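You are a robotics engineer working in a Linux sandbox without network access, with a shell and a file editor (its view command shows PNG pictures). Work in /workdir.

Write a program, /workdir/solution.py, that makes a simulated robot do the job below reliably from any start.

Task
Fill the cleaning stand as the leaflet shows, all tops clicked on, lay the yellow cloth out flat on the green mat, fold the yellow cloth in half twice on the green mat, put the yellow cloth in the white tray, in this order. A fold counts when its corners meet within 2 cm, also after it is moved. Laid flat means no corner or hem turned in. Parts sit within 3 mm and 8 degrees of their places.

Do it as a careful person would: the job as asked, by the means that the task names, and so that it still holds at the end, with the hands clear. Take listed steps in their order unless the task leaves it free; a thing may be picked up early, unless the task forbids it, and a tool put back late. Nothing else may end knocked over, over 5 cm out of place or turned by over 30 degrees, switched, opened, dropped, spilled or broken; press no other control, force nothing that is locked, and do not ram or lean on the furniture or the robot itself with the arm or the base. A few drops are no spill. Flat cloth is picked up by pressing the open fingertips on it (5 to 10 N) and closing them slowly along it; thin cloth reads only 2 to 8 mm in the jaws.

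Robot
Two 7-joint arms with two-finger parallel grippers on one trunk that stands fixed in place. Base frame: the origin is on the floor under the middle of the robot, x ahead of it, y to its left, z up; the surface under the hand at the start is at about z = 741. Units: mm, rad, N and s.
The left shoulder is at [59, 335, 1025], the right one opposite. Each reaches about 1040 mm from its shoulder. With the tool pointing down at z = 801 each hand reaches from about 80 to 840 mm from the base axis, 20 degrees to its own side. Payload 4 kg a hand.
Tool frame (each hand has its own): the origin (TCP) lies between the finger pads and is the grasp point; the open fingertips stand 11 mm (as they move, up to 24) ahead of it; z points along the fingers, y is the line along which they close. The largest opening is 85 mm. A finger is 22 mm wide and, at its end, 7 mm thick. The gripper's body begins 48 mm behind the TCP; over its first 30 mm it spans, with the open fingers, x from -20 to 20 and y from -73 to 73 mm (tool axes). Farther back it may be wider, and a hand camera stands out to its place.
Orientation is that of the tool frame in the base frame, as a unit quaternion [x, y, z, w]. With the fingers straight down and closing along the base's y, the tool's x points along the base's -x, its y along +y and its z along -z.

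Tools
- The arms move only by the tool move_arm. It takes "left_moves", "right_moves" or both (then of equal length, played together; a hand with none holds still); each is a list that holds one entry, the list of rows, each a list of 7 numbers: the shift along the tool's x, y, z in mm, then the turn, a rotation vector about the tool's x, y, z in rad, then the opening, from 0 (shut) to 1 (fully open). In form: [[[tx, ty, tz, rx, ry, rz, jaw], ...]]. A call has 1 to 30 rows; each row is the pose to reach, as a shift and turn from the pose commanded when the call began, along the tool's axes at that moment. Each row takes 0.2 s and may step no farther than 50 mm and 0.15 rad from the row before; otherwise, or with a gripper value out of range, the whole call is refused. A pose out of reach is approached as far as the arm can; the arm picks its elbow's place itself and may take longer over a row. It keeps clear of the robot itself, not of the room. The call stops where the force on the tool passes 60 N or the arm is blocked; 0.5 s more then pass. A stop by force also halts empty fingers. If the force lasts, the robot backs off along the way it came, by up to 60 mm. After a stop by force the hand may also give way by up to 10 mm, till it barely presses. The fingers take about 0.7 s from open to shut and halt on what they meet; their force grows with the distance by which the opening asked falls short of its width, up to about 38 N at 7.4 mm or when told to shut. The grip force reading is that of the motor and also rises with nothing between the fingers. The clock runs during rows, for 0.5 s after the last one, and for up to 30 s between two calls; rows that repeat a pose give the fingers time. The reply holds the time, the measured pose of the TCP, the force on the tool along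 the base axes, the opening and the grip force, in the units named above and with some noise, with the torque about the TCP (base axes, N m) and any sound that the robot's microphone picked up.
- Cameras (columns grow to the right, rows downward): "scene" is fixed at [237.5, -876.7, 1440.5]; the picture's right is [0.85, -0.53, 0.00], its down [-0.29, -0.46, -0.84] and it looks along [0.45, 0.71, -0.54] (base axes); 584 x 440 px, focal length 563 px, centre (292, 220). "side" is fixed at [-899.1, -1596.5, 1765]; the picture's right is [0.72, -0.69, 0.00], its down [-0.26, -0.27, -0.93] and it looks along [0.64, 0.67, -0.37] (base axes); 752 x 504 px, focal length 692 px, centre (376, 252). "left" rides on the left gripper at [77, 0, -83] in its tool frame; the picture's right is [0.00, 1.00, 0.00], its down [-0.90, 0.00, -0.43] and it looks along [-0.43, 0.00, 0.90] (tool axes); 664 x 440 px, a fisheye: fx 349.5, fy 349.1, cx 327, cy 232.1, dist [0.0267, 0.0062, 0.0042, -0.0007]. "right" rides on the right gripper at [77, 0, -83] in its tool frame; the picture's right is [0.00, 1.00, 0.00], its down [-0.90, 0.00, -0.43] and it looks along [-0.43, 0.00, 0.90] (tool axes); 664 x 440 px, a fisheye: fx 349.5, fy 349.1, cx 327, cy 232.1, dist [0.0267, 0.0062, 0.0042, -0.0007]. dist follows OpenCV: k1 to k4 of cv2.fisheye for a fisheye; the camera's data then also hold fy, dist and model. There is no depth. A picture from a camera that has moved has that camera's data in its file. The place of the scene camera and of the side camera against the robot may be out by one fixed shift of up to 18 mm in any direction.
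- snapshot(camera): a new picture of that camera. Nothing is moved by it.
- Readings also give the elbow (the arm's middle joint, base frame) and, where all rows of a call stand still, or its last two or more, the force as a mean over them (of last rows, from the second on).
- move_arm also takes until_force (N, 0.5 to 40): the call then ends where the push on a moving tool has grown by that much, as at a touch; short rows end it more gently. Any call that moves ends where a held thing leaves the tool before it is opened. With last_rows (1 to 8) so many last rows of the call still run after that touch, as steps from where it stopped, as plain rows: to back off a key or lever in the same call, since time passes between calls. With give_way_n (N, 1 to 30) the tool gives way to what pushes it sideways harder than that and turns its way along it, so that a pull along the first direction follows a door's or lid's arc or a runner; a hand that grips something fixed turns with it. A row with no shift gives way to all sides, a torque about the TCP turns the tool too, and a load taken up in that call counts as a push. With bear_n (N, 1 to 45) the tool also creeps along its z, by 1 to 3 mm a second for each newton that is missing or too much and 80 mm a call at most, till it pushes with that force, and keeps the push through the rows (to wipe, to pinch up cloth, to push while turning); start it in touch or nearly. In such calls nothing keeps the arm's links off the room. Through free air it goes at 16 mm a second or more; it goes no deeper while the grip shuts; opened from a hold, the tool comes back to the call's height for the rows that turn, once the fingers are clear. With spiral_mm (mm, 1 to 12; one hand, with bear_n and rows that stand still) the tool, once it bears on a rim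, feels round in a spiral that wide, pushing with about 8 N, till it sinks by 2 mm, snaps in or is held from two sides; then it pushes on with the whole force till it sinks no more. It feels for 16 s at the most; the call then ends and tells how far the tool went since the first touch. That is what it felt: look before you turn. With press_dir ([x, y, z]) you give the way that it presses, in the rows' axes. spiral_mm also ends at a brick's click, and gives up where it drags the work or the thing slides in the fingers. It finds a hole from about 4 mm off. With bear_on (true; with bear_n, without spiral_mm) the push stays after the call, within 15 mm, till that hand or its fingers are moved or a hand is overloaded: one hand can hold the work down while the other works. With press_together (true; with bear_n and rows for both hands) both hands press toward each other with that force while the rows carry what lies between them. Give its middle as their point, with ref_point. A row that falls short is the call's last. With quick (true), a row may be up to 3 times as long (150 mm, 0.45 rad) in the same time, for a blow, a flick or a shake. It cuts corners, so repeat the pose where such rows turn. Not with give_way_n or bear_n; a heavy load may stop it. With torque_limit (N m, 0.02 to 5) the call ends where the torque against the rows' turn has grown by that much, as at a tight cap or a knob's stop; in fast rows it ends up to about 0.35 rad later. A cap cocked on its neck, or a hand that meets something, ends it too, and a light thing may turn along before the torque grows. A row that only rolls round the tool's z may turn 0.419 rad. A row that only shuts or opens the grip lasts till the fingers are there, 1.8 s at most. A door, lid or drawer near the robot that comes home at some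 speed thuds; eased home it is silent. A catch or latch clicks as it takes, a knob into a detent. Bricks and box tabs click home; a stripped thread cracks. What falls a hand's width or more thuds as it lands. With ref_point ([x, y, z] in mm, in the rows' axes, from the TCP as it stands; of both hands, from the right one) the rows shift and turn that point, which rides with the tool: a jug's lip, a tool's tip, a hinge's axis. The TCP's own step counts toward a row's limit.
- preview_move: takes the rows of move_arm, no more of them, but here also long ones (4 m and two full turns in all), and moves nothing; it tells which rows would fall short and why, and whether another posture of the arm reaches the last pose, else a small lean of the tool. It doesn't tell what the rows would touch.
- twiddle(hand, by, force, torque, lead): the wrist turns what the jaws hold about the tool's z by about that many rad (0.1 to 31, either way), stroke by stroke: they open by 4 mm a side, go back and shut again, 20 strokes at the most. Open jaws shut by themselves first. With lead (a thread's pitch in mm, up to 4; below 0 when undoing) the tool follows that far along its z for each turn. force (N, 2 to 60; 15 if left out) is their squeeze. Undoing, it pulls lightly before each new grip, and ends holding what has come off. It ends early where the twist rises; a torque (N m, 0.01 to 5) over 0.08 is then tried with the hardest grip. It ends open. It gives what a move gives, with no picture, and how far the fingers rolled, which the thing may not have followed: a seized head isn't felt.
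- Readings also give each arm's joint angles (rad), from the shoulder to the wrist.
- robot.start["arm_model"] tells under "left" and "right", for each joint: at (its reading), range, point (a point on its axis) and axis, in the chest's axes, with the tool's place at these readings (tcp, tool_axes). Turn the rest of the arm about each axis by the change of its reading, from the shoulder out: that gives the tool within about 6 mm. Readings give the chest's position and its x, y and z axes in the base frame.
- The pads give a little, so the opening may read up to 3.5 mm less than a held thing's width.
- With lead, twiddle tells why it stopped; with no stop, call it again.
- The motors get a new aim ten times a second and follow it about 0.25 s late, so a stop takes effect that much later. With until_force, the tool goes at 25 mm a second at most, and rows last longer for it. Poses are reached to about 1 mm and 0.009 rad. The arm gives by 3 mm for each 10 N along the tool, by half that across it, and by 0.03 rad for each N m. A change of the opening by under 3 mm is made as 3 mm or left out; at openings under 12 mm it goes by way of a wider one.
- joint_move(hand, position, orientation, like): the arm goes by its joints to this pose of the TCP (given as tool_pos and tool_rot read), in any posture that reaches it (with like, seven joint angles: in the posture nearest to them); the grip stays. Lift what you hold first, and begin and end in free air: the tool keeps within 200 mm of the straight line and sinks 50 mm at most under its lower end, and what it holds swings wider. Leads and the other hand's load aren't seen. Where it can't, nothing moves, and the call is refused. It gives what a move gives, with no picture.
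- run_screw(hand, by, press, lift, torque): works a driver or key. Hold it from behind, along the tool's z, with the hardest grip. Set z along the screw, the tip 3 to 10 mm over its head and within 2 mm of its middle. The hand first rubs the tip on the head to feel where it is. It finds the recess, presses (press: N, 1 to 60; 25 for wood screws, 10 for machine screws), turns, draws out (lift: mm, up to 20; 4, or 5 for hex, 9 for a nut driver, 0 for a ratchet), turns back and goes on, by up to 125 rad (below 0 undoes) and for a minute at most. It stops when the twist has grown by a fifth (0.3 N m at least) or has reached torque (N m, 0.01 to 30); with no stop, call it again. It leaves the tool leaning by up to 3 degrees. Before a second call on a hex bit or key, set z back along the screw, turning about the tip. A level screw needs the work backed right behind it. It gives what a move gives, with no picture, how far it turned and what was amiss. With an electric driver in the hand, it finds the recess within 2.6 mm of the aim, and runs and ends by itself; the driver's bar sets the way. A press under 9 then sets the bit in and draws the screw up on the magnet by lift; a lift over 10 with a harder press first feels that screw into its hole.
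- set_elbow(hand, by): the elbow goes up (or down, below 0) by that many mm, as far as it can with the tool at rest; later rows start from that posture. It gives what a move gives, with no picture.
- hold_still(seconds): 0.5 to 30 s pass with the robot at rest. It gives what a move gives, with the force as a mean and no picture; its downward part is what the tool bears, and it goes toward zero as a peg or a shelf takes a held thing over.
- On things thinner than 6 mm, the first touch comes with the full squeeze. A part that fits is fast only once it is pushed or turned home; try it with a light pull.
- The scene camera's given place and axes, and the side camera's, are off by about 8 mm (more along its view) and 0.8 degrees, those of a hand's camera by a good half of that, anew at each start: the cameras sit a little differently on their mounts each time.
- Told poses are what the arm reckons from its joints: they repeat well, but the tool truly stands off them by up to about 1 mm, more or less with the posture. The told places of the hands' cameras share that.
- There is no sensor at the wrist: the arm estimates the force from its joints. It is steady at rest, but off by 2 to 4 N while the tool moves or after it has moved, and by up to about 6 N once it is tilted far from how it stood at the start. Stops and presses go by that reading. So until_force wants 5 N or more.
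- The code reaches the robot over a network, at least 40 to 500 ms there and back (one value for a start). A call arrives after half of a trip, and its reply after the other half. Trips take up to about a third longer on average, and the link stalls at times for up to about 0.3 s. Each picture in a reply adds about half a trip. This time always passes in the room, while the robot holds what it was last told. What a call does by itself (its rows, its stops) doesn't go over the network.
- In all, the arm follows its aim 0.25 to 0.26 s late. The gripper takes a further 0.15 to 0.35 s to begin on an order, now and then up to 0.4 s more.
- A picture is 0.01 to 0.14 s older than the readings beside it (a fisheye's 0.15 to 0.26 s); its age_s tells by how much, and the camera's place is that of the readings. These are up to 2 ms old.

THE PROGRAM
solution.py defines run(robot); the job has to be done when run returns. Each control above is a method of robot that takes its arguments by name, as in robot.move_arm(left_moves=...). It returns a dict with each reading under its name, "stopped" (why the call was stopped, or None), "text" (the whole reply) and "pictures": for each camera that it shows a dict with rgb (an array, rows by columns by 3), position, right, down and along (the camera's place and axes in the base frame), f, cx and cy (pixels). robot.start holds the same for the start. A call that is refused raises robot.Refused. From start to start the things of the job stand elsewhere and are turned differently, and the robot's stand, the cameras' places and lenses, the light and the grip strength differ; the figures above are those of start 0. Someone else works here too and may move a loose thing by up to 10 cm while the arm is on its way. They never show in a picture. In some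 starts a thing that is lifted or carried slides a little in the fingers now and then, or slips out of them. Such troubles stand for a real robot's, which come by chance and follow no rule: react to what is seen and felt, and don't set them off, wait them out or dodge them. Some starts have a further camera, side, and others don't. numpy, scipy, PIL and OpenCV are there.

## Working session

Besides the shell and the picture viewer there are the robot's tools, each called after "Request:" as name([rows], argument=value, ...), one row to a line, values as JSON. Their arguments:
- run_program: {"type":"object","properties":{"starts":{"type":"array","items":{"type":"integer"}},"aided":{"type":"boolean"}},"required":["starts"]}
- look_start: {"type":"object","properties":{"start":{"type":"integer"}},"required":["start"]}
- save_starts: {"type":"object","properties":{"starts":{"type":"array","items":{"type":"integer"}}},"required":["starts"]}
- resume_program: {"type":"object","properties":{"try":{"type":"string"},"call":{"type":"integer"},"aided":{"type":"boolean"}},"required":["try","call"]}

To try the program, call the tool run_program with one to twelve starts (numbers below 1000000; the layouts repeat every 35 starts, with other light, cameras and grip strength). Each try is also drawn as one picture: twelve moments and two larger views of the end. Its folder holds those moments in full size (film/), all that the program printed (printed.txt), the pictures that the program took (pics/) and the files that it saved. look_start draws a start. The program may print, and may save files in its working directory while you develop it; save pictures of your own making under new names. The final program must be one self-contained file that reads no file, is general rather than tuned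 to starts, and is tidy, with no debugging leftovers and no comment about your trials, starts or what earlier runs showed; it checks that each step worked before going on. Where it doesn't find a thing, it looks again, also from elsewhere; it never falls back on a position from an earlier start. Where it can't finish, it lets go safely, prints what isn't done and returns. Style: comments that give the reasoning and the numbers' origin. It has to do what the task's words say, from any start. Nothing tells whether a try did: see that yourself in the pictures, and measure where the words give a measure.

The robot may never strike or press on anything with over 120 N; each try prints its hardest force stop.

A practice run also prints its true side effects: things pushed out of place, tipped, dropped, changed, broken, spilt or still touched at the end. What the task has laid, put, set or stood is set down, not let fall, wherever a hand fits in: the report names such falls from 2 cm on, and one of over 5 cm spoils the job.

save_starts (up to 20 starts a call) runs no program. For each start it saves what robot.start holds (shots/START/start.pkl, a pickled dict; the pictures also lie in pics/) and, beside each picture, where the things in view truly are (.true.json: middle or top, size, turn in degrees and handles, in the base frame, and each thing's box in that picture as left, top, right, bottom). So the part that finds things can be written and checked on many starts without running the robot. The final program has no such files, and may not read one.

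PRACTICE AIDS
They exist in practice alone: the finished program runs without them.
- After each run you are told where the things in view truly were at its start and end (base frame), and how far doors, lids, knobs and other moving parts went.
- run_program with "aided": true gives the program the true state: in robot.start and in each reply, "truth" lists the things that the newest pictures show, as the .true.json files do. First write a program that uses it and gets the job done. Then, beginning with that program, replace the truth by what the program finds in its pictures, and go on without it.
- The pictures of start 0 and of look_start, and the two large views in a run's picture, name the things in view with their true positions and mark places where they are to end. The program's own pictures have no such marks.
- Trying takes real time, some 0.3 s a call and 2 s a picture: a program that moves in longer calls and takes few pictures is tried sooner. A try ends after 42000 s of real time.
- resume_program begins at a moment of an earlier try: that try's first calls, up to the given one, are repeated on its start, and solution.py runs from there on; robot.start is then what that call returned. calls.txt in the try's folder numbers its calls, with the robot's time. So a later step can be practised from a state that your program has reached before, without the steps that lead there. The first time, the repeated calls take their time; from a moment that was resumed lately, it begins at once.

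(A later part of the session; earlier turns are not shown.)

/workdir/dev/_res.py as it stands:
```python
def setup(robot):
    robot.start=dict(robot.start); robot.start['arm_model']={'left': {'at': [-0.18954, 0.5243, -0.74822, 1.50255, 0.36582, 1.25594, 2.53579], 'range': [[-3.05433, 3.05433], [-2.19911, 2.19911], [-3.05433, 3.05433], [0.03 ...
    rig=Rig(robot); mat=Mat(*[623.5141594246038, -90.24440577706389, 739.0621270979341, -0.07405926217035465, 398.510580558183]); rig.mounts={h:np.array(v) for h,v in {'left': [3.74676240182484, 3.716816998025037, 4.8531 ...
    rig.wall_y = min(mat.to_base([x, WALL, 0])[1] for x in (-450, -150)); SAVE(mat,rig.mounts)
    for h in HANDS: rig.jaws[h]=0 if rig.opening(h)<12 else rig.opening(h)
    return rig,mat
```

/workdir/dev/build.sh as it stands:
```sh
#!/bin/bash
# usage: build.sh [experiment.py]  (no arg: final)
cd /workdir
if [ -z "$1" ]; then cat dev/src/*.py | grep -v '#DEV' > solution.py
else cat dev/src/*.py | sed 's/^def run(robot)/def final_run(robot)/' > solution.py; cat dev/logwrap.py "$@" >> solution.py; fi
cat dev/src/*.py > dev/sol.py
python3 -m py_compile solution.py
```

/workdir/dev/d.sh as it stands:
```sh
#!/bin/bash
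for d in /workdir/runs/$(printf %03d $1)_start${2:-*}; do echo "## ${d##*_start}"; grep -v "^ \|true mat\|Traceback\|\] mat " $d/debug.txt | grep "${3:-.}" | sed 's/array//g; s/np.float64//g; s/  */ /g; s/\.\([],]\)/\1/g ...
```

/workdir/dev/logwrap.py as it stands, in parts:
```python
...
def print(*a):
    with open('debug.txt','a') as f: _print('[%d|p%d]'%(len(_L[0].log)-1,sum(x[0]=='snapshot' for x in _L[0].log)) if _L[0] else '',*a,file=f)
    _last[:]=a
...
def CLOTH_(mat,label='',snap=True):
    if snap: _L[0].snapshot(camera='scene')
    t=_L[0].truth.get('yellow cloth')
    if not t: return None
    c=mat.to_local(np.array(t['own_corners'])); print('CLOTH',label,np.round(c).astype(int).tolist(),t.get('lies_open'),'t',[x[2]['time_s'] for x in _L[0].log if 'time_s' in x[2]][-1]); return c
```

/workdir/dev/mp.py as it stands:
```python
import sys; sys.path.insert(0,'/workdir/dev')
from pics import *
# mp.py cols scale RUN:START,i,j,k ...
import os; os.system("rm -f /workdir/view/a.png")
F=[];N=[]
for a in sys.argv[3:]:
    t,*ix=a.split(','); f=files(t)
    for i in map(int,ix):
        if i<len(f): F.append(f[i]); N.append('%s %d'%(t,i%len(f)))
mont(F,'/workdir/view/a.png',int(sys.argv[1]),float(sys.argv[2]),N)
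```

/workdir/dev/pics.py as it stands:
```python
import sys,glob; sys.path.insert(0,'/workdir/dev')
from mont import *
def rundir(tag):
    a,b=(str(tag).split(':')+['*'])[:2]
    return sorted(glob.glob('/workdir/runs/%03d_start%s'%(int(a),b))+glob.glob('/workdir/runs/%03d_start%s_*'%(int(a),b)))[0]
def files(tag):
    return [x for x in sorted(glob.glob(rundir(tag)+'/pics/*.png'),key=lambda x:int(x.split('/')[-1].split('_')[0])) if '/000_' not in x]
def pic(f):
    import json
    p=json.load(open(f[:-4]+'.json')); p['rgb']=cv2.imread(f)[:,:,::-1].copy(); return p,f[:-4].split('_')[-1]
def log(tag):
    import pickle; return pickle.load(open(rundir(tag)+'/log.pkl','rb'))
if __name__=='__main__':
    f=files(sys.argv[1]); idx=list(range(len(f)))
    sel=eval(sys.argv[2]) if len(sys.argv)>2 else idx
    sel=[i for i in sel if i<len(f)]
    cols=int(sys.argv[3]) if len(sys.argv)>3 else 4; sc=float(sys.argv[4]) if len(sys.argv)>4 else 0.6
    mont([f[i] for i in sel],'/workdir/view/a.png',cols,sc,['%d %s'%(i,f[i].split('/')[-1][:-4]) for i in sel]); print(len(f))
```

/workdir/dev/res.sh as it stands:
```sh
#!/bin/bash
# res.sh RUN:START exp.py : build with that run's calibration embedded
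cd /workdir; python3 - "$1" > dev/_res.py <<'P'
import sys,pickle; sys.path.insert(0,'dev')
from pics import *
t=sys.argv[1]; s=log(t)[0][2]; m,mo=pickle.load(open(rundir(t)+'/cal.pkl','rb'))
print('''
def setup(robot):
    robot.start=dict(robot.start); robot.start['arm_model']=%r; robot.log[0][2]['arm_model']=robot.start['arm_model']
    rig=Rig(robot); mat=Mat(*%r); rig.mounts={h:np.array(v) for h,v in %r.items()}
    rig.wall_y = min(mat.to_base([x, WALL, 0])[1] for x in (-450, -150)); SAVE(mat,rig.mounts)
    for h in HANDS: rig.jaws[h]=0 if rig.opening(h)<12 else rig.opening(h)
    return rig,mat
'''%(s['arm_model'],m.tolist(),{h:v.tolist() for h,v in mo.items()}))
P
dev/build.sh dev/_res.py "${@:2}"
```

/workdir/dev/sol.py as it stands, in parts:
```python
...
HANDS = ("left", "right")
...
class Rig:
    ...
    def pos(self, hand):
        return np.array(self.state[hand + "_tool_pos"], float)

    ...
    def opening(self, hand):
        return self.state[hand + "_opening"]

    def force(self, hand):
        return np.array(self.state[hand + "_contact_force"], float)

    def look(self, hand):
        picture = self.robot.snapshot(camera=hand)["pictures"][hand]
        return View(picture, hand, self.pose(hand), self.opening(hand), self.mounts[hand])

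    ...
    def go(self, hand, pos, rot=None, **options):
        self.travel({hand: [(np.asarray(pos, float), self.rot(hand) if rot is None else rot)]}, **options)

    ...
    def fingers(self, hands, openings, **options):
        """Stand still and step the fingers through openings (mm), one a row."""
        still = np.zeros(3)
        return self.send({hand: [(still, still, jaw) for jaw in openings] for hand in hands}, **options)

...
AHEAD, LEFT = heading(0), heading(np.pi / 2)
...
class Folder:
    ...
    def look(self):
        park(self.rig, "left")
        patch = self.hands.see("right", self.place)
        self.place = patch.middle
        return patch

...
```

```bash
cd /workdir; dev/d.sh 49 24 . 130; cd dev; python3 mp.py 4 0.7 49:24,5,7,9,11,6,8,10,12
```

```text
## 24
[10|p3] 36.0 [(35.7, ([ 0.2, -2.2, -1.4])), (36.1, ([0.4, 0. , 1.7]))]
[10|p3] CLOTH closing [[21, 42, 3], [-268, 38, -14], [-267, 33, -18], [25, 41, 0]] 0.51 t 572.2
[13|p5] 18.0 [(17.5, ([-1.1, -2.2, -1.2])), (18.2, ([ 0.3, -0.6, 1.9]))]
[13|p5] CLOTH closing [[21, 42, 3], [-272, 36, -5], [-270, 31, -8], [25, 41, 0]] 0.51 t 575.0
[16|p7] 12.0 [(11.8, ([-0.5, -0.8, 0. ])), (12.5, ([ 0.3, -0.1, 1.5]))]
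[16|p7] CLOTH closing [[21, 42, 3], [-272, 36, -2], [-271, 31, -6], [25, 41, 0]] 0.52 t 577.7
[19|p9] 6.0 [(4.2, ([-0.5, 0. , -0.1])), (6.8, ([ 0. , -0.3, 1.6]))]
[19|p9] CLOTH closing [[19, 42, 3], [-272, 36, 3], [-271, 30, -1], [22, 42, 0]] 0.5 t 580.5
[22|p11] 0.0 [(2.3, ([-1.1, -2.1, 0. ])), (2.3, ([-2.1, 1.5, 1.7]))]
[22|p11] CLOTH closing [[-11, 47, 3], [-273, 36, 3], [-271, 30, -1], [-9, 48, 0]] 0.46 t 583.2
<run_path>.Trouble: end
```

View /workdir/view/a.png

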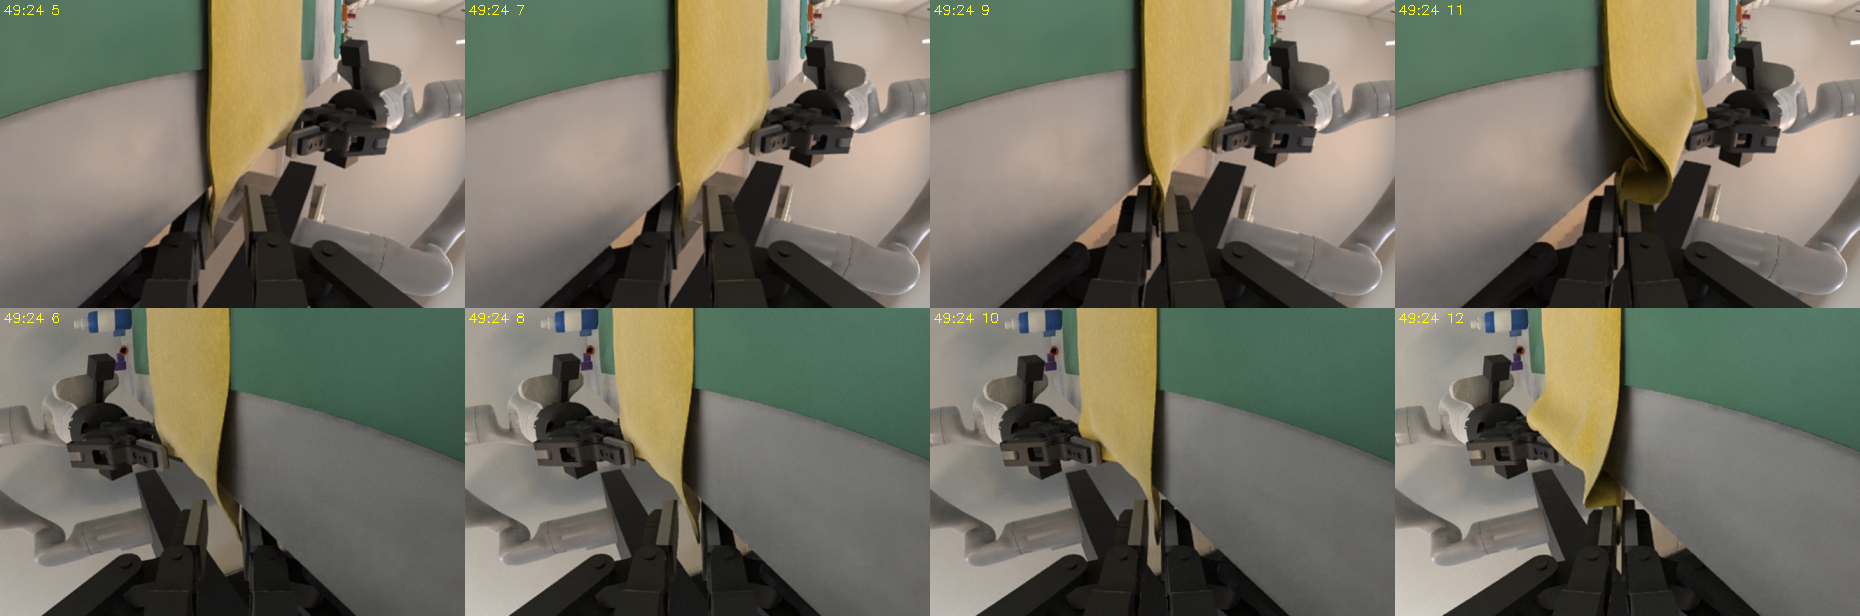

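```bash
cd /workdir; grep -c "" runs/049_start24/calls.txt; tail -9 runs/049_start24/calls.txt | cut -c1-60; cat > dev/e19.py <<'E'
def main(robot):
    rig,mat=setup(robot)
    def rep(t): print(t,[(rig.opening(h),rig.state[h+'_gripper_force'],rig.force(h)) for h in HANDS]); CLOTH_(mat,'',False)
    rig.look('left'); rep('start')
    rig.fingers(['right'],[6,0,0,0]); rep('right shut')
    rig.fingers(['right'],[0]*5); rep('wait')
    rig.jaws['left']=12
    rig.go('right',rig.pos('right')+4*LEFT); rep('in')
    rig.fingers(['left'],[6,0,0,0]); rep('left shut')
    rig.fingers(['left'],[0]*5); rep('wait')
    rig.look('left')
E
dev/res.sh 48:24 dev/e19.py
```

```text
213
205 577.7 s move_arm
206 578.1 s snapshot
207 578.7 s snapshot
208 580.5 s move_arm
209 580.9 s snapshot
210 581.5 s snapshot
211 583.2 s move_arm
212 583.6 s snapshot
213 584.1 s snapshot
```

Request:
resume_program(try="049_start24", call=205, aided=true)

```text
start 24: the program ran to its end; ended at 598 s after 7 calls; force stops 0; side effects: cl cloth is still touched; picture: runs/050_start24/film.png
truly, at the start (base frame, mm): screen spray bottle middle [530.0, 151.0, 780.0], turned 128.0 degrees; dust blower bulb middle [614.0, 171.0, 777.0], turned 180.0 degrees; glue remover bottle middle [645.0, 286.0, 770.0], turned 166.0 degrees; swab tube middle [469.0, 323.0, 773.0], turned -176.0 degrees; lens brush middle [596.0, 236.0, 771.0], turned -65.0 degrees; spray cap middle [544.0, 293.0, 749.0], turned 157.0 degrees; blower nozzle middle [575.0, 373.0, 744.0], turned -50.0 degrees; dropper cap middle [492.0, 240.0, 745.0], turned -107.0 degrees; swab cap middle [495.0, 368.0, 745.0], turned 27.0 degrees; yellow cloth middle [502.0, -446.0, 753.0], its own corners [[588.0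, -444.0, 737.0], [538.0, -512.0, 737.0], [429.0, -439.0, 737.0], [463.0, -324.0, 737.0]], 30% lying open; green mat top [624.0, -89.0, 738.0], turned -94.0 degrees; tray top [759.0, -468.0, 740.0], turned -88.0 degrees; cleaning stand middle [718.0, 235.0, 751.0], turned -94.0 degrees
truly, at the end (base frame, mm): screen spray bottle middle [530.0, 151.0, 780.0], turned 128.0 degrees; dust blower bulb middle [614.0, 171.0, 777.0], turned 180.0 degrees; glue remover bottle middle [645.0, 286.0, 770.0], turned 166.0 degrees; swab tube middle [469.0, 323.0, 773.0], turned -176.0 degrees; lens brush middle [596.0, 236.0, 771.0], turned -65.0 degrees; spray cap middle [544.0, 293.0, 749.0], turned 157.0 degrees; blower nozzle middle [575.0, 373.0, 744.0], turned -50.0 degrees; dropper cap middle [492.0, 240.0, 745.0], turned -107.0 degrees; swab cap middle [495.0, 368.0, 745.0], turned 27.0 degrees; yellow cloth middle [483.0, -105.0, 739.0], its own corners [[626.0, -42.0, 742.0], [352.0, -37.0, 740.0], [355.0, -41.0, 737.0], [626.0, -41.0, 739.0]], 47% lying open; green mat top [624.0, -89.0, 738.0], turned -94.0 degrees; tray top [759.0, -468.0, 740.0], turned -88.0 degrees; cleaning stand middle [718.0, 235.0, 751.0], turned -94.0 degrees
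real 66 s; CLOTH  [[-1, 48, 3], [-275, 33, 1], [-271, 29, -2], [-1, 49, 0]] 0.47 t 597.5
```

```bash
cd /workdir; dev/d.sh 50 24 . 130
```

```text
## 24
[1|p1] start [(11.8, 0.0, ([-0.5, -0.8, 0. ])), (12.5, 0.0, ([ 0.3, -0.1, 1.5]))]
[1|p1] CLOTH [[21, 42, 3], [-272, 36, -2], [-271, 31, -6], [25, 41, 0]] 0.52 t 577.7
[2|p1] right shut [(11.8, 0.1, ([-0.5, -0.7, 0. ])), (2.7, 11.2, ([0.5, 0. , 1.6]))]
[2|p1] CLOTH [[20, 42, 3], [-274, 34, -3], [-272, 31, -6], [24, 41, 0]] 0.52 t 585.2
[3|p1] wait [(11.8, 0.0, ([-0.5, -0.8, 0. ])), (2.7, 11.0, ([0.2, 0.2, 1.8]))]
[3|p1] CLOTH [[20, 42, 3], [-274, 34, -3], [-272, 31, -6], [24, 41, 0]] 0.52 t 587.1
[4|p1] in [(11.8, 0.0, ([-0.5, -0.7, 0. ])), (2.7, 10.9, ([-0.2, -0.5, 1.5]))]
[4|p1] CLOTH [[20, 42, 3], [-274, 34, -3], [-272, 31, -6], [24, 41, 0]] 0.52 t 588.6
[5|p1] left shut [(2.3, 43.8, ([-1.9, -0.5, 0.7])), (2.7, 11.3, ([-0.3, -0.3, 1.3]))]
[5|p1] CLOTH [[-1, 48, 3], [-275, 33, 1], [-271, 29, -2], [-1, 49, 0]] 0.47 t 595.7
[6|p1] wait [(2.3, 43.8, ([-2. , -0.5, 0.8])), (2.7, 11.1, ([ 0. , -0.3, 1.6]))]
[6|p1] CLOTH [[-1, 48, 3], [-275, 33, 1], [-271, 29, -2], [-1, 49, 0]] 0.47 t 597.5
```

```bash
cd /workdir; cat > dev/e19.py <<'E'
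def main(robot):
    rig,mat=setup(robot)
    def rep(t): print(t,[(rig.opening(h),rig.state[h+'_gripper_force'],rig.force(h)) for h in HANDS]); CLOTH_(mat,'',False)
    rig.look('left'); rep('start')
    for j in (3.0,2.0,1.5,1.0,0.5,0):
        rig.fingers(HANDS,[j]*3); rep('ask %.1f'%j)
        rig.fingers(HANDS,[12]*2); rep('open')
E
dev/res.sh 48:24 dev/e19.py
```

```text
(no output)
```

Request:
resume_program(try="049_start24", call=205, aided=true)

```text
start 24: the program ran to its end; ended at 602 s after 13 calls; force stops 0; side effects: cl cloth is still touched; picture: runs/051_start24/film.png
truly, at the start (base frame, mm): screen spray bottle middle [530.0, 151.0, 780.0], turned 128.0 degrees; dust blower bulb middle [614.0, 171.0, 777.0], turned 180.0 degrees; glue remover bottle middle [645.0, 286.0, 770.0], turned 166.0 degrees; swab tube middle [469.0, 323.0, 773.0], turned -176.0 degrees; lens brush middle [596.0, 236.0, 771.0], turned -65.0 degrees; spray cap middle [544.0, 293.0, 749.0], turned 157.0 degrees; blower nozzle middle [575.0, 373.0, 744.0], turned -50.0 degrees; dropper cap middle [492.0, 240.0, 745.0], turned -107.0 degrees; swab cap middle [495.0, 368.0, 745.0], turned 27.0 degrees; yellow cloth middle [502.0, -446.0, 753.0], its own corners [[588.0, -444.0, 737.0], [538.0, -512.0, 737.0], [429.0, -439.0, 737.0], [463.0, -324.0, 737.0]], 30% lying open; green mat top [624.0, -89.0, 738.0], turned -94.0 degrees; tray top [759.0, -468.0, 740.0], turned -88.0 degrees; cleaning stand middle [718.0, 235.0, 751.0], turned -94.0 degrees
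truly, at the end (base frame, mm): screen spray bottle middle [530.0, 151.0, 780.0], turned 128.0 degrees; dust blower bulb middle [614.0, 171.0, 777.0], turned 180.0 degrees; glue remover bottle middle [645.0, 286.0, 770.0], turned 166.0 degrees; swab tube middle [469.0, 323.0, 773.0], turned -176.0 degrees; lens brush middle [596.0, 236.0, 771.0], turned -65.0 degrees; spray cap middle [544.0, 293.0, 749.0], turned 157.0 degrees; blower nozzle middle [575.0, 373.0, 744.0], turned -50.0 degrees; dropper cap middle [492.0, 240.0, 745.0], turned -107.0 degrees; swab cap middle [495.0, 368.0, 745.0], turned 27.0 degrees; yellow cloth middle [475.0, -107.0, 737.0], its own corners [[620.0, -48.0, 742.0], [332.0, -50.0, 729.0], [344.0, -46.0, 731.0], [623.0, -48.0, 739.0]], 46% lying open; green mat top [624.0, -89.0, 738.0], turned -94.0 degrees; tray top [759.0, -468.0, 740.0], turned -88.0 degrees; cleaning stand middle [718.0, 235.0, 751.0], turned -94.0 degrees
real 83 s; CLOTH  [[-7, 42, 3], [-294, 19, -10], [-282, 23, -8], [-4, 42, 0]] 0.46 t 601.3
```

```bash
cd /workdir; dev/d.sh 51 24 . 130
```

```text
## 24
[1|p1] start [(11.8, 0.0, ([-0.5, -0.8, 0. ])), (12.5, 0.0, ([ 0.3, -0.1, 1.5]))]
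[1|p1] CLOTH [[21, 42, 3], [-272, 36, -2], [-271, 31, -6], [25, 41, 0]] 0.52 t 577.7
[2|p1] ask 3.0 [(2.7, 6.5, ([-0.7, -1. , 0.2])), (3.0, 2.1, ([-0.1, 0.4, 1.5]))]
[2|p1] CLOTH [[-7, 42, 3], [-273, 35, 2], [-271, 29, -2], [-4, 42, 0]] 0.47 t 580.2
[3|p1] open [(12.2, 0.1, ([-0.5, -0.3, 0.6])), (12.5, 0.0, ([-0.1, 0. , 1.4]))]
[3|p1] CLOTH [[-7, 42, 3], [-288, 22, -6], [-276, 27, -5], [-4, 42, 0]] 0.48 t 581.9
[4|p1] ask 2.0 [(3.0, 5.2, ([-1.2, -0.2, 0.8])), (3.0, 4.5, ([ 0.2, -0.2, 1.4]))]
[4|p1] CLOTH [[-7, 42, 3], [-288, 22, -5], [-276, 27, -4], [-4, 42, 0]] 0.48 t 584.6
[5|p1] open [(12.5, 0.0, ([-0.9, -0.2, 0.7])), (12.2, 0.0, ([ 0.2, -0.2, 1.5]))]
[5|p1] CLOTH [[-7, 42, 3], [-291, 20, -8], [-279, 25, -7], [-4, 42, 0]] 0.48 t 586.1
[6|p1] ask 1.5 [(2.3, 43.6, ([-1.4, -0.4, 2.5])), (2.3, 43.6, ([ 0.2, -0.1, 1.5]))]
[6|p1] CLOTH [[-7, 42, 3], [-291, 19, -4], [-279, 24, -4], [-4, 42, 0]] 0.48 t 588.1
[7|p1] open [(12.5, 0.0, ([-0.6, -0.7, 0.5])), (12.5, 0.1, ([ 0.2, -0.1, 1.3]))]
[7|p1] CLOTH [[-7, 42, 3], [-292, 20, -8], [-280, 24, -7], [-4, 42, 0]] 0.48 t 589.9
[8|p1] ask 1.0 [(2.3, 44.1, ([-1.5, -1.2, 1.8])), (2.3, 43.7, ([0.1, 0.1, 1.5]))]
[8|p1] CLOTH [[-7, 42, 3], [-292, 19, -3], [-280, 24, -4], [-4, 42, 0]] 0.48 t 592.0
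[9|p1] open [(12.5, 0.0, ([-0.8, -1.3, 0.2])), (12.5, 0.1, ([0.5, 0.1, 1.1]))]
[9|p1] CLOTH [[-7, 42, 3], [-293, 19, -9], [-281, 24, -8], [-4, 42, 0]] 0.46 t 593.7
[10|p1] ask 0.5 [(2.3, 44.0, ([-1.6, -1.7, 1.1])), (2.3, 44.3, ([0.4, 0.1, 1.2]))]
[10|p1] CLOTH [[-7, 42, 3], [-293, 17, -4], [-281, 23, -5], [-4, 42, 0]] 0.46 t 595.7
[11|p1] open [(12.5, 0.1, ([-0.5, -1. , 1.6])), (12.5, 0.0, ([0.5, 0. , 1. ]))]
[11|p1] CLOTH [[-7, 42, 3], [-294, 19, -10], [-282, 23, -8], [-4, 42, 0]] 0.46 t 597.4
[12|p1] ask 0.0 [(2.3, 43.6, ([-1.3, -1. , 2.1])), (2.3, 43.4, ([0.4, 0. , 1. ]))]
[12|p1] CLOTH [[-7, 42, 3], [-293, 17, -3], [-282, 22, -5], [-4, 42, 0]] 0.46 t 599.5
[13|p1] open [(12.5, 0.1, ([-0.8, -0.8, 1.3])), (12.5, 0.0, ([0.4, 0.1, 0.9]))]
[13|p1] CLOTH [[-7, 42, 3], [-294, 19, -10], [-282, 23, -8], [-4, 42, 0]] 0.46 t 601.3
```

```bash
cd /workdir && wc -l dev/src/*.py && cat dev/src/80_folder.py
```

```text
    78 dev/src/00_head.py
    38 dev/src/05_gripper.py
   106 dev/src/10_cam.py
   269 dev/src/20_arm.py
   128 dev/src/30_mat.py
   116 dev/src/40_partmodel.py
   165 dev/src/45_partsight.py
    71 dev/src/50_stand.py
   128 dev/src/55_bench.py
   350 dev/src/60_fitter.py
   184 dev/src/70_clothsight.py
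   236 dev/src/75_clothhands.py
   276 dev/src/80_folder.py
    29 dev/src/90_main.py
  2174 total

# ---------------------------------------------------------------- spreading and folding

MARGIN = 14.0  # from the middle of a finger to the cloth's edge beside it: half its width and 3 mm
OVERHANG = 27.0  # enough of the strip beyond the bench's edge to be gripped; more would droop too far
STRIP_Y = -40.0  # where the strip is laid: the left hand stays well off the stand


class Folder:
    """Spreads, folds and puts away the cloth. Places are in the mat's axes."""

    def __init__(self, rig, mat):
        self.rig, self.mat, self.hands = rig, mat, ClothHands(rig, mat)
        self.place = np.array([-80.0, -370.0, 0.0])  # where to look first
        self.folds = 0  # how often the cloth was folded since it lay flat
        self.shakes = self.lays = 0  # how often it was shaken out, and laid again since
        self.towed_way = None  # once it is on its way to the tray: from its middle to where both folds meet

    def look(self):
        park(self.rig, "left")
        patch = self.hands.see("right", self.place)
        self.place = patch.middle
        return patch

    def find_tray(self):
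        views = [self.rig.look_at("right", self.mat.to_base([200, -320, 0]), 380, pitched(self.mat.yaw + yaw, 0.75), 0.36)
                 for yaw in (-0.5, 0.3)]
        self.hands.tray = search_tray(views, self.mat)

    def lay_abreast(self, end, way, hang, drag, half=0.0, yaw=0.0):
        """Lift the cloth with both hands until it hangs free, turn to face `yaw`, stretch it to twice
        `half` if it is held closer, and lay it out toward `way`; the hands' middle ends at `end`."""
        hands = self.hands
        middle, apart, facing = hands.grips()
        hands.carry({hand: [(at_height(hands.tips(hand), max(90, middle[2])), hands.yaw(hand), 0)] for hand in HANDS})
        top, *path = laying_path(np.array(end, float), way, hang, drag)
        hands.carry_abreast(list(zip(np.linspace(at_height(middle, top[2]), top, 7), np.linspace(facing, yaw, 7))), apart)
        hands.widen(half)
        half = hands.grips()[1] if half > apart else apart
        print('abreast', half, *[self.rig.force(h) for h in HANDS]); CLOTH_(self.mat, 'hang') #DEV
        hands.carry_abreast([(place, yaw) for place in path], half, stride=25)
        self.place = at_height(end - way * hang / 3, 0)

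    def pluck(self, patch):
        """Take hold of a heap near its rim, by a pleat that stands up: a pinch pressed through
        its many layers would leave a pucker that does not fall out. Tells whether it found one."""
        hands, poses = self.hands, []
        for angle in (2.0, 0.8, -0.4, 3.2, -1.6):
            rim = patch.outline[np.argmax(patch.outline @ heading(angle))]
            inward = patch.inward(rim)
            yaws = sorted(wrap(bearing(inward) + np.array([0, np.pi])), key=lambda yaw: abs(yaw + 0.3))
            with contextlib.suppress(Trouble):
                poses.append(hands.pinch_pose("right", rim + 30 * inward, yaws))
        for pos, rot in poses[:3]:
            hands.approach(patch, {"right": (pos, rot)}, 0)
            self.rig.go("right", pos + 12 * UP, rot, stride=12)
            if hands.shut_on("right"):
                return True
            hands.lift(["right"])
        return False

    def pinch_top_layer(self, patch):
        """Pinch near the best corner at which the fingers find room."""
        for point in [corner.tip + 40 * patch.inward(corner.tip) for corner in patch.corners] + [patch.middle]:
            try:
                pose = self.hands.pinch_pose("right", point, wrap(bearing(patch.middle - point) + np.array([0, np.pi])))
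            except Trouble:
                continue
            return self.hands.pinch(patch, {"right": pose}, 70)
        raise Trouble("there is no place to pinch the cloth")

    def take_corner(self, patch):
        """Hang the cloth up by any point, and end with a corner in the left hand, level with that.
        A pleat may hold layers together that should fall apart, so every other time it is pinched."""
        hands = self.hands
        if self.shakes % 2 == 0 or not self.pluck(patch):
            self.pinch_top_layer(patch)
        hands.carry({"right": [(at_height(hands.tips("right"), 70), hands.yaw("right"), 0),
                               (at_height(patch.middle, 300), hands.yaw("right"), 0),
                               (at_height(self.mat.to_local([530, -130, 0]), 480), -np.pi / 2, 0)]})
        if not any(hands.take_lowest_corner() for _ in range(3)):
            raise Trouble("the fingers miss the hanging corner")
        middle, half, _ = hands.grips()
        angles = np.linspace(0.3, np.pi / 2, 5)
        hands.carry({hand: [(middle + side * (half - 8) * (np.sin(angle) * LEFT - np.cos(angle) * UP), yaw,
                             -SIDEWAYS * np.cos(angle) * (hand == "left"))
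                            for angle, yaw in zip(angles, np.linspace(hands.yaw(hand), side * np.pi / 2, 5))]
                     for hand, side in SIDES.items()})

    def shake_out(self, patch):
        """Laid out by a corner and any other point, the cloth lies doubled and shows a neighbouring
        corner. The right hand changes over to that, and laid out by those two it lies open."""
        hands = self.hands
        self.shakes, self.lays = self.shakes + 1, 0
        self.take_corner(patch)
        self.lay_abreast([45, 112 - hands.grips()[1], 45], AHEAD, 235, 100)
        held = at_height(hands.tips("left"), 0)
        for attempt in range(3):
            hands.release(["right"])
            patch = hands.see("right", self.place - 40 * LEFT, whole=False)
            if not 0.3 < patch.area / CLOTH ** 2 < 0.68:  # still a bundle, or open already
                return hands.release(["left"])
            corner = patch.farthest(-AHEAD - 0.3 * LEFT) if attempt else patch.next_corner(held)
            along = corner.edges[1]
            print('next', corner.tip, corner.flaw, norm(corner.tip - held), along @ unit(held - corner.tip)) #DEV
            grip = corner.tip + MARGIN * along + (6 + 35 * (attempt == 2) + PINCH / 2) * across(-along)
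            hands.pinch(patch, {"right": hands.pinch_pose("right", grip, bearing(-along) + np.array([0, 0.3, 0.6, 0.9]))}, 70)
            if self.rig.opening("right") < 3:  # one layer, doubled; two would keep the cloth folded
                break
        half = CLOTH / 2 - 22 if norm(corner.tip - held) < CLOTH else 0
        self.lay_abreast([45, 112 - max(half, hands.grips()[1]), 45], AHEAD, 255, 75, half)
        hands.release(HANDS)

    def pinch_abreast(self, patch, left, right, inside, left_turn=0.0):
        """Pinch with both hands at the ends of a line, and that far beyond it."""
        along = unit(left - right)
        shift, yaw = -inside * across(along), bearing(along)
        self.hands.pinch(patch, {"right": self.hands.pinch_pose("right", right + MARGIN * along + shift, [yaw - np.pi]),
                                 "left": self.hands.pinch_pose("left", left - MARGIN * along + shift, [yaw + left_turn])})

    def lay_flat(self):
        """Lay the cloth, held by two corners, toward the robot and on over the bench's edge, where the
        pinched hem falls out by its weight. Then draw it back onto the mat, pressing on its far corners."""
        hands = self.hands
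        self.lay_abreast([BENCH_FRONT - 30, 0, 20], -AHEAD, 255, 110)
        hands.release(HANDS)
        patch, poses, ways = self.look(), {}, {}
        for hand in ("right", "left"):
            outward = AHEAD + SIDES[hand] * LEFT
            start = patch.farthest(outward).tip - 22 * outward
            end = (CLOTH / 2 - 22) * outward - 30 * AHEAD
            poses[hand], ways[hand] = hands.pose(start, hands.pinch_pose(hand, end, [0])[1]), end - start
        hands.approach(patch, poses, 120, 0)
        for hand, pose in poses.items():
            hands.touch(hand, *pose)
        hands.slide(ways, [(share, 0, 0) for share in (0, 0, *np.linspace(0, 1, 20), 1, 1)], bear_n=6)
        self.place = -30 * AHEAD

    def spread(self, patch):
        """One step toward a flat cloth."""
        left, right = patch.four_corners()[:2]
        span = norm(left.tip - right.tip) / CLOTH
        self.folds, self.towed_way, self.lays = 0, None, self.lays + 1
        if self.lays > 4 or patch.area < 0.45 * CLOTH ** 2 or not 0.6 < span < 1.05:
            self.shake_out(patch)
        elif max(left.flaw, right.flaw) < 1 and span > 0.9:
            self.pinch_abreast(patch, left.point, right.point, 8 + PINCH / 2)
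            self.lay_flat()
        else:  # laid away from the robot, it ends with the edge that hung free on the near side
            self.pinch_abreast(patch, left.tip, right.tip, 8 + PINCH / 2)
            self.lay_abreast([45, -15, 45], AHEAD, 245, 75)
            self.hands.release(HANDS)

    def fold_once(self, patch):
        """Lifted by its middle line, the cloth hangs in two equal halves. It is laid on the mat so, with
        an end of that strip toward the robot, and then drawn on till this end is over the bench's edge."""
        hands = self.hands
        near_left, near_right, far_right, far_left = (corner.point for corner in patch.four_corners())
        self.pinch_abreast(patch, (near_left + far_left) / 2, (near_right + far_right) / 2, 0, -np.pi)
        end = np.array([BENCH_FRONT - OVERHANG + CLOTH / 2, STRIP_Y - CLOTH / 4 + PINCH / 2, 8])
        self.lay_abreast(end + [85, 85, 0], -LEFT, (CLOTH - PINCH) / 2, 70, yaw=np.pi / 2)
        self.rig.fingers(HANDS, [0] * 5)  # time to settle
        hands.carry_abreast([(end, np.pi / 2)], hands.grips()[1], stride=25)
        self.place = at_height(end + CLOTH / 6 * LEFT, 0)
        # The fold stands between the fingers; as they open, the rear ones tip it over.
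        hands.slide(dict.fromkeys(HANDS, -LEFT),
                    [(2, 0, 20), (6, 0, 40), (14, 0, 60), (24, 0, 60), (34, 2, 60), (44, 10, 60), (48, 30, 60)])

    def fold_again(self, patch):
        """From both sides the hands take the strip's overhanging end by its faces, which is the one sure way
        to get both layers, and turn it over onto the far end by rolling their wrists."""
        rig, mat, way = self.rig, self.mat, -patch.box()[1]
        corners = dict(zip(("right", "left"), (corner.point for corner in patch.four_corners()[2:])))

        def pose(hand, inside, z, opening, angle=0.0, forward=0.0):
            """With the lower fingertip that far inside the strip's side, after that much of the half turn."""
            side, share = SIDES[hand], (1 - np.cos(angle)) / 2
            # The fingers' links pass the bench with 3 mm to spare. As the end is let go it springs forward by 13 mm.
            run = (corners[hand][0] - BENCH_FRONT + 23) / way[0]
            tip = (corners[hand] + (share * (2 * run - CLOTH - 13) - run + forward) * way
                   - side * inside * across(way) + z * UP)
            dip = 0.47 + 0.25 * (angle / np.pi - np.sin(angle))  # as little as keeps the hand off the bench
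            rot = (turn((mat.yaw + share * bearing(way)) * UP) @ turn(side * dip * AHEAD) @ turn(angle * LEFT)
                   @ np.column_stack([AHEAD, side * UP, -side * LEFT]))
            return mat.to_base(tip) + rot @ [0, np.copysign(opening / 2, rot[2, 1]), -tip_ahead(opening)], rot

        def move(stages):
            rows = {hand: [(*rig.row_to(hand, *pose(hand, *stage)), stage[2]) for stage in stages + stages[-1:] * 2]
                    for hand in HANDS}
            return rig.send(rows)

        for hand in ("right", "left"):
            rig.jaws[hand] = 60
            rig.swing_to(hand, *pose(hand, -70, 80, 60, forward=45))
        rig.travel({hand: [pose(hand, -70, 25, 60)] for hand in HANDS}, stride=25, within=1.5)
        rig.travel({hand: [pose(hand, -35, -40, 60), pose(hand, 22, -40, 60)] for hand in HANDS}, stride=10, until_force=14)
        [rig.look(h) for h in HANDS] #DEV
        move([(22, -8 - 32 * opening / 60, opening) for opening in np.linspace(54, 0, 10)])
        print('faces', [(rig.opening(h), rig.force(h)) for h in HANDS]); CLOTH_(mat, 'shut') #DEV
        self.hands.holding = set(HANDS)
        self.hands.check_hold()
        if stopped := move([(27, 24 * angle / np.pi + 105 * np.sin(angle) - 8, 0, angle)
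                            for angle in np.linspace(0, np.pi, 27)[1:]]):
            raise Trouble(stopped)
        print('flipped', [(rig.opening(h), rig.force(h)) for h in HANDS]); CLOTH_(mat, 'flipped') #DEV
        self.hands.holding = set()
        move([(inside, 16, 14, np.pi) for inside in (27, 27, 27, 27, 27, 27, 20, 13, 6, -1, -8, -15)])
        self.hands.lift(HANDS)
        self.place = (corners["left"] + corners["right"]) / 2 - CLOTH / 4 * way

    def put_away(self, patch):
        """Hung up, the folded cloth would fall open. So it is towed, lying, by the corner where all
        its layers are joined. It turns with the hand, most easily about a point 135 mm behind it."""
        hands, (centre, yaw) = self.hands, self.hands.tray
        corner = patch.farthest(self.towed_way).point
        way = unit(corner - patch.middle)
        hands.pinch_corner(patch, corner, -way)

        def tow(stages):
            """Through (turning point, direction, height of the fingertips)."""
            try:
                hands.carry({"right": [(pivot + 135 * heading(angle) + z * UP, angle + np.pi / 2, 0)
                                       for pivot, angle, z in stages]}, stride=15)
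                CLOTH_(self.mat, 'tow %s %.1f' % (hands.tips('right').round(), self.rig.opening('right'))) #DEV
            finally:
                self.towed_way = heading(hands.yaw("right") - np.pi / 2)
                self.place = at_height(hands.tips("right"), 0) - 60 * self.towed_way

        first = at_height(hands.tips("right"), 0) - 135 * way
        diagonal = min(yaw + np.pi / 4 * np.array([-3, -1, 1]), key=lambda angle: abs(angle - bearing(centre - first)))
        last, height = centre - 85 * heading(diagonal), TRAY_RIM + 25
        course = bearing(last - first) if norm(last - first) > 120 else bearing(way)
        tow([(first, angle, 20 + 28 * (norm(last - first) < 250)) for angle in np.linspace(bearing(way), course, 5)]
            + [(pivot, course, height) for pivot in np.linspace(first, last, 8)[1:]]
            + [(last, angle, height - 5) for angle in np.linspace(course, diagonal, 4)[1:]])
        # The tail shows how the cloth lies in the fingers; it is set straight and in the middle of the tray.
        tail = Patch(self.rig.look("right"), self.mat).farthest_from(hands.tips("right"))
        lying = at_height(hands.tips("right"), 0) - tail
        skew = np.clip(wrap(bearing(lying) - diagonal), -0.45, 0.45)
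        print('tail', tail, norm(lying), np.degrees([bearing(way), course, diagonal, skew]), self.rig.rot('right')[:, 2]) #DEV
        pivot = centre + 58 * heading(diagonal) - 135 * heading(diagonal - skew)
        tow([(pivot, diagonal - skew, z) for z in (height - 5, 22)])
        hands.release(["right"], 30)

    def is_strip(self, patch):
        """Whether the first fold is good and has its end over the bench's edge."""
        overhangs = [BENCH_FRONT + CLOTH - corner.point[0] for corner in patch.four_corners()[2:]]
        print('overhangs', overhangs) #DEV
        return (patch.is_rectangle(CLOTH - 12, CLOTH / 2, less=20) and patch.creases() < 200
                and np.allclose(overhangs, OVERHANG, atol=10))

    def step(self):
        """Look at the cloth and do what comes next; tells whether all is done."""
        if self.hands.tray is None or self.folds == 2:
            park(self.rig, "left")
            self.find_tray()
        patch = self.look()
        on_mat = square_radius(patch.outline, np.zeros(3), 0) < self.mat.half + 5
        if self.towed_way is not None and patch.is_rectangle(CLOTH / 2, CLOTH / 2, less=25, more=22):
            print('in tray', square_radius(patch.outline, *self.hands.tray) - TRAY / 2) #DEV
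            if square_radius(patch.outline, *self.hands.tray) < TRAY / 2 + 5:
                return True
            self.put_away(patch)
        elif self.folds == 2 and on_mat and patch.is_rectangle(CLOTH / 2, CLOTH / 2) and patch.creases() < 200:
            self.towed_way = -AHEAD - LEFT
            self.put_away(patch)
        elif self.folds == 1 and self.is_strip(patch):
            self.fold_again(patch)
            self.folds = 2
        elif on_mat and patch.is_flat():
            print('FLAT', patch.creases()) #DEV
            self.fold_once(patch)
            self.folds = 1
        else:
            self.spread(patch)
        return False
```

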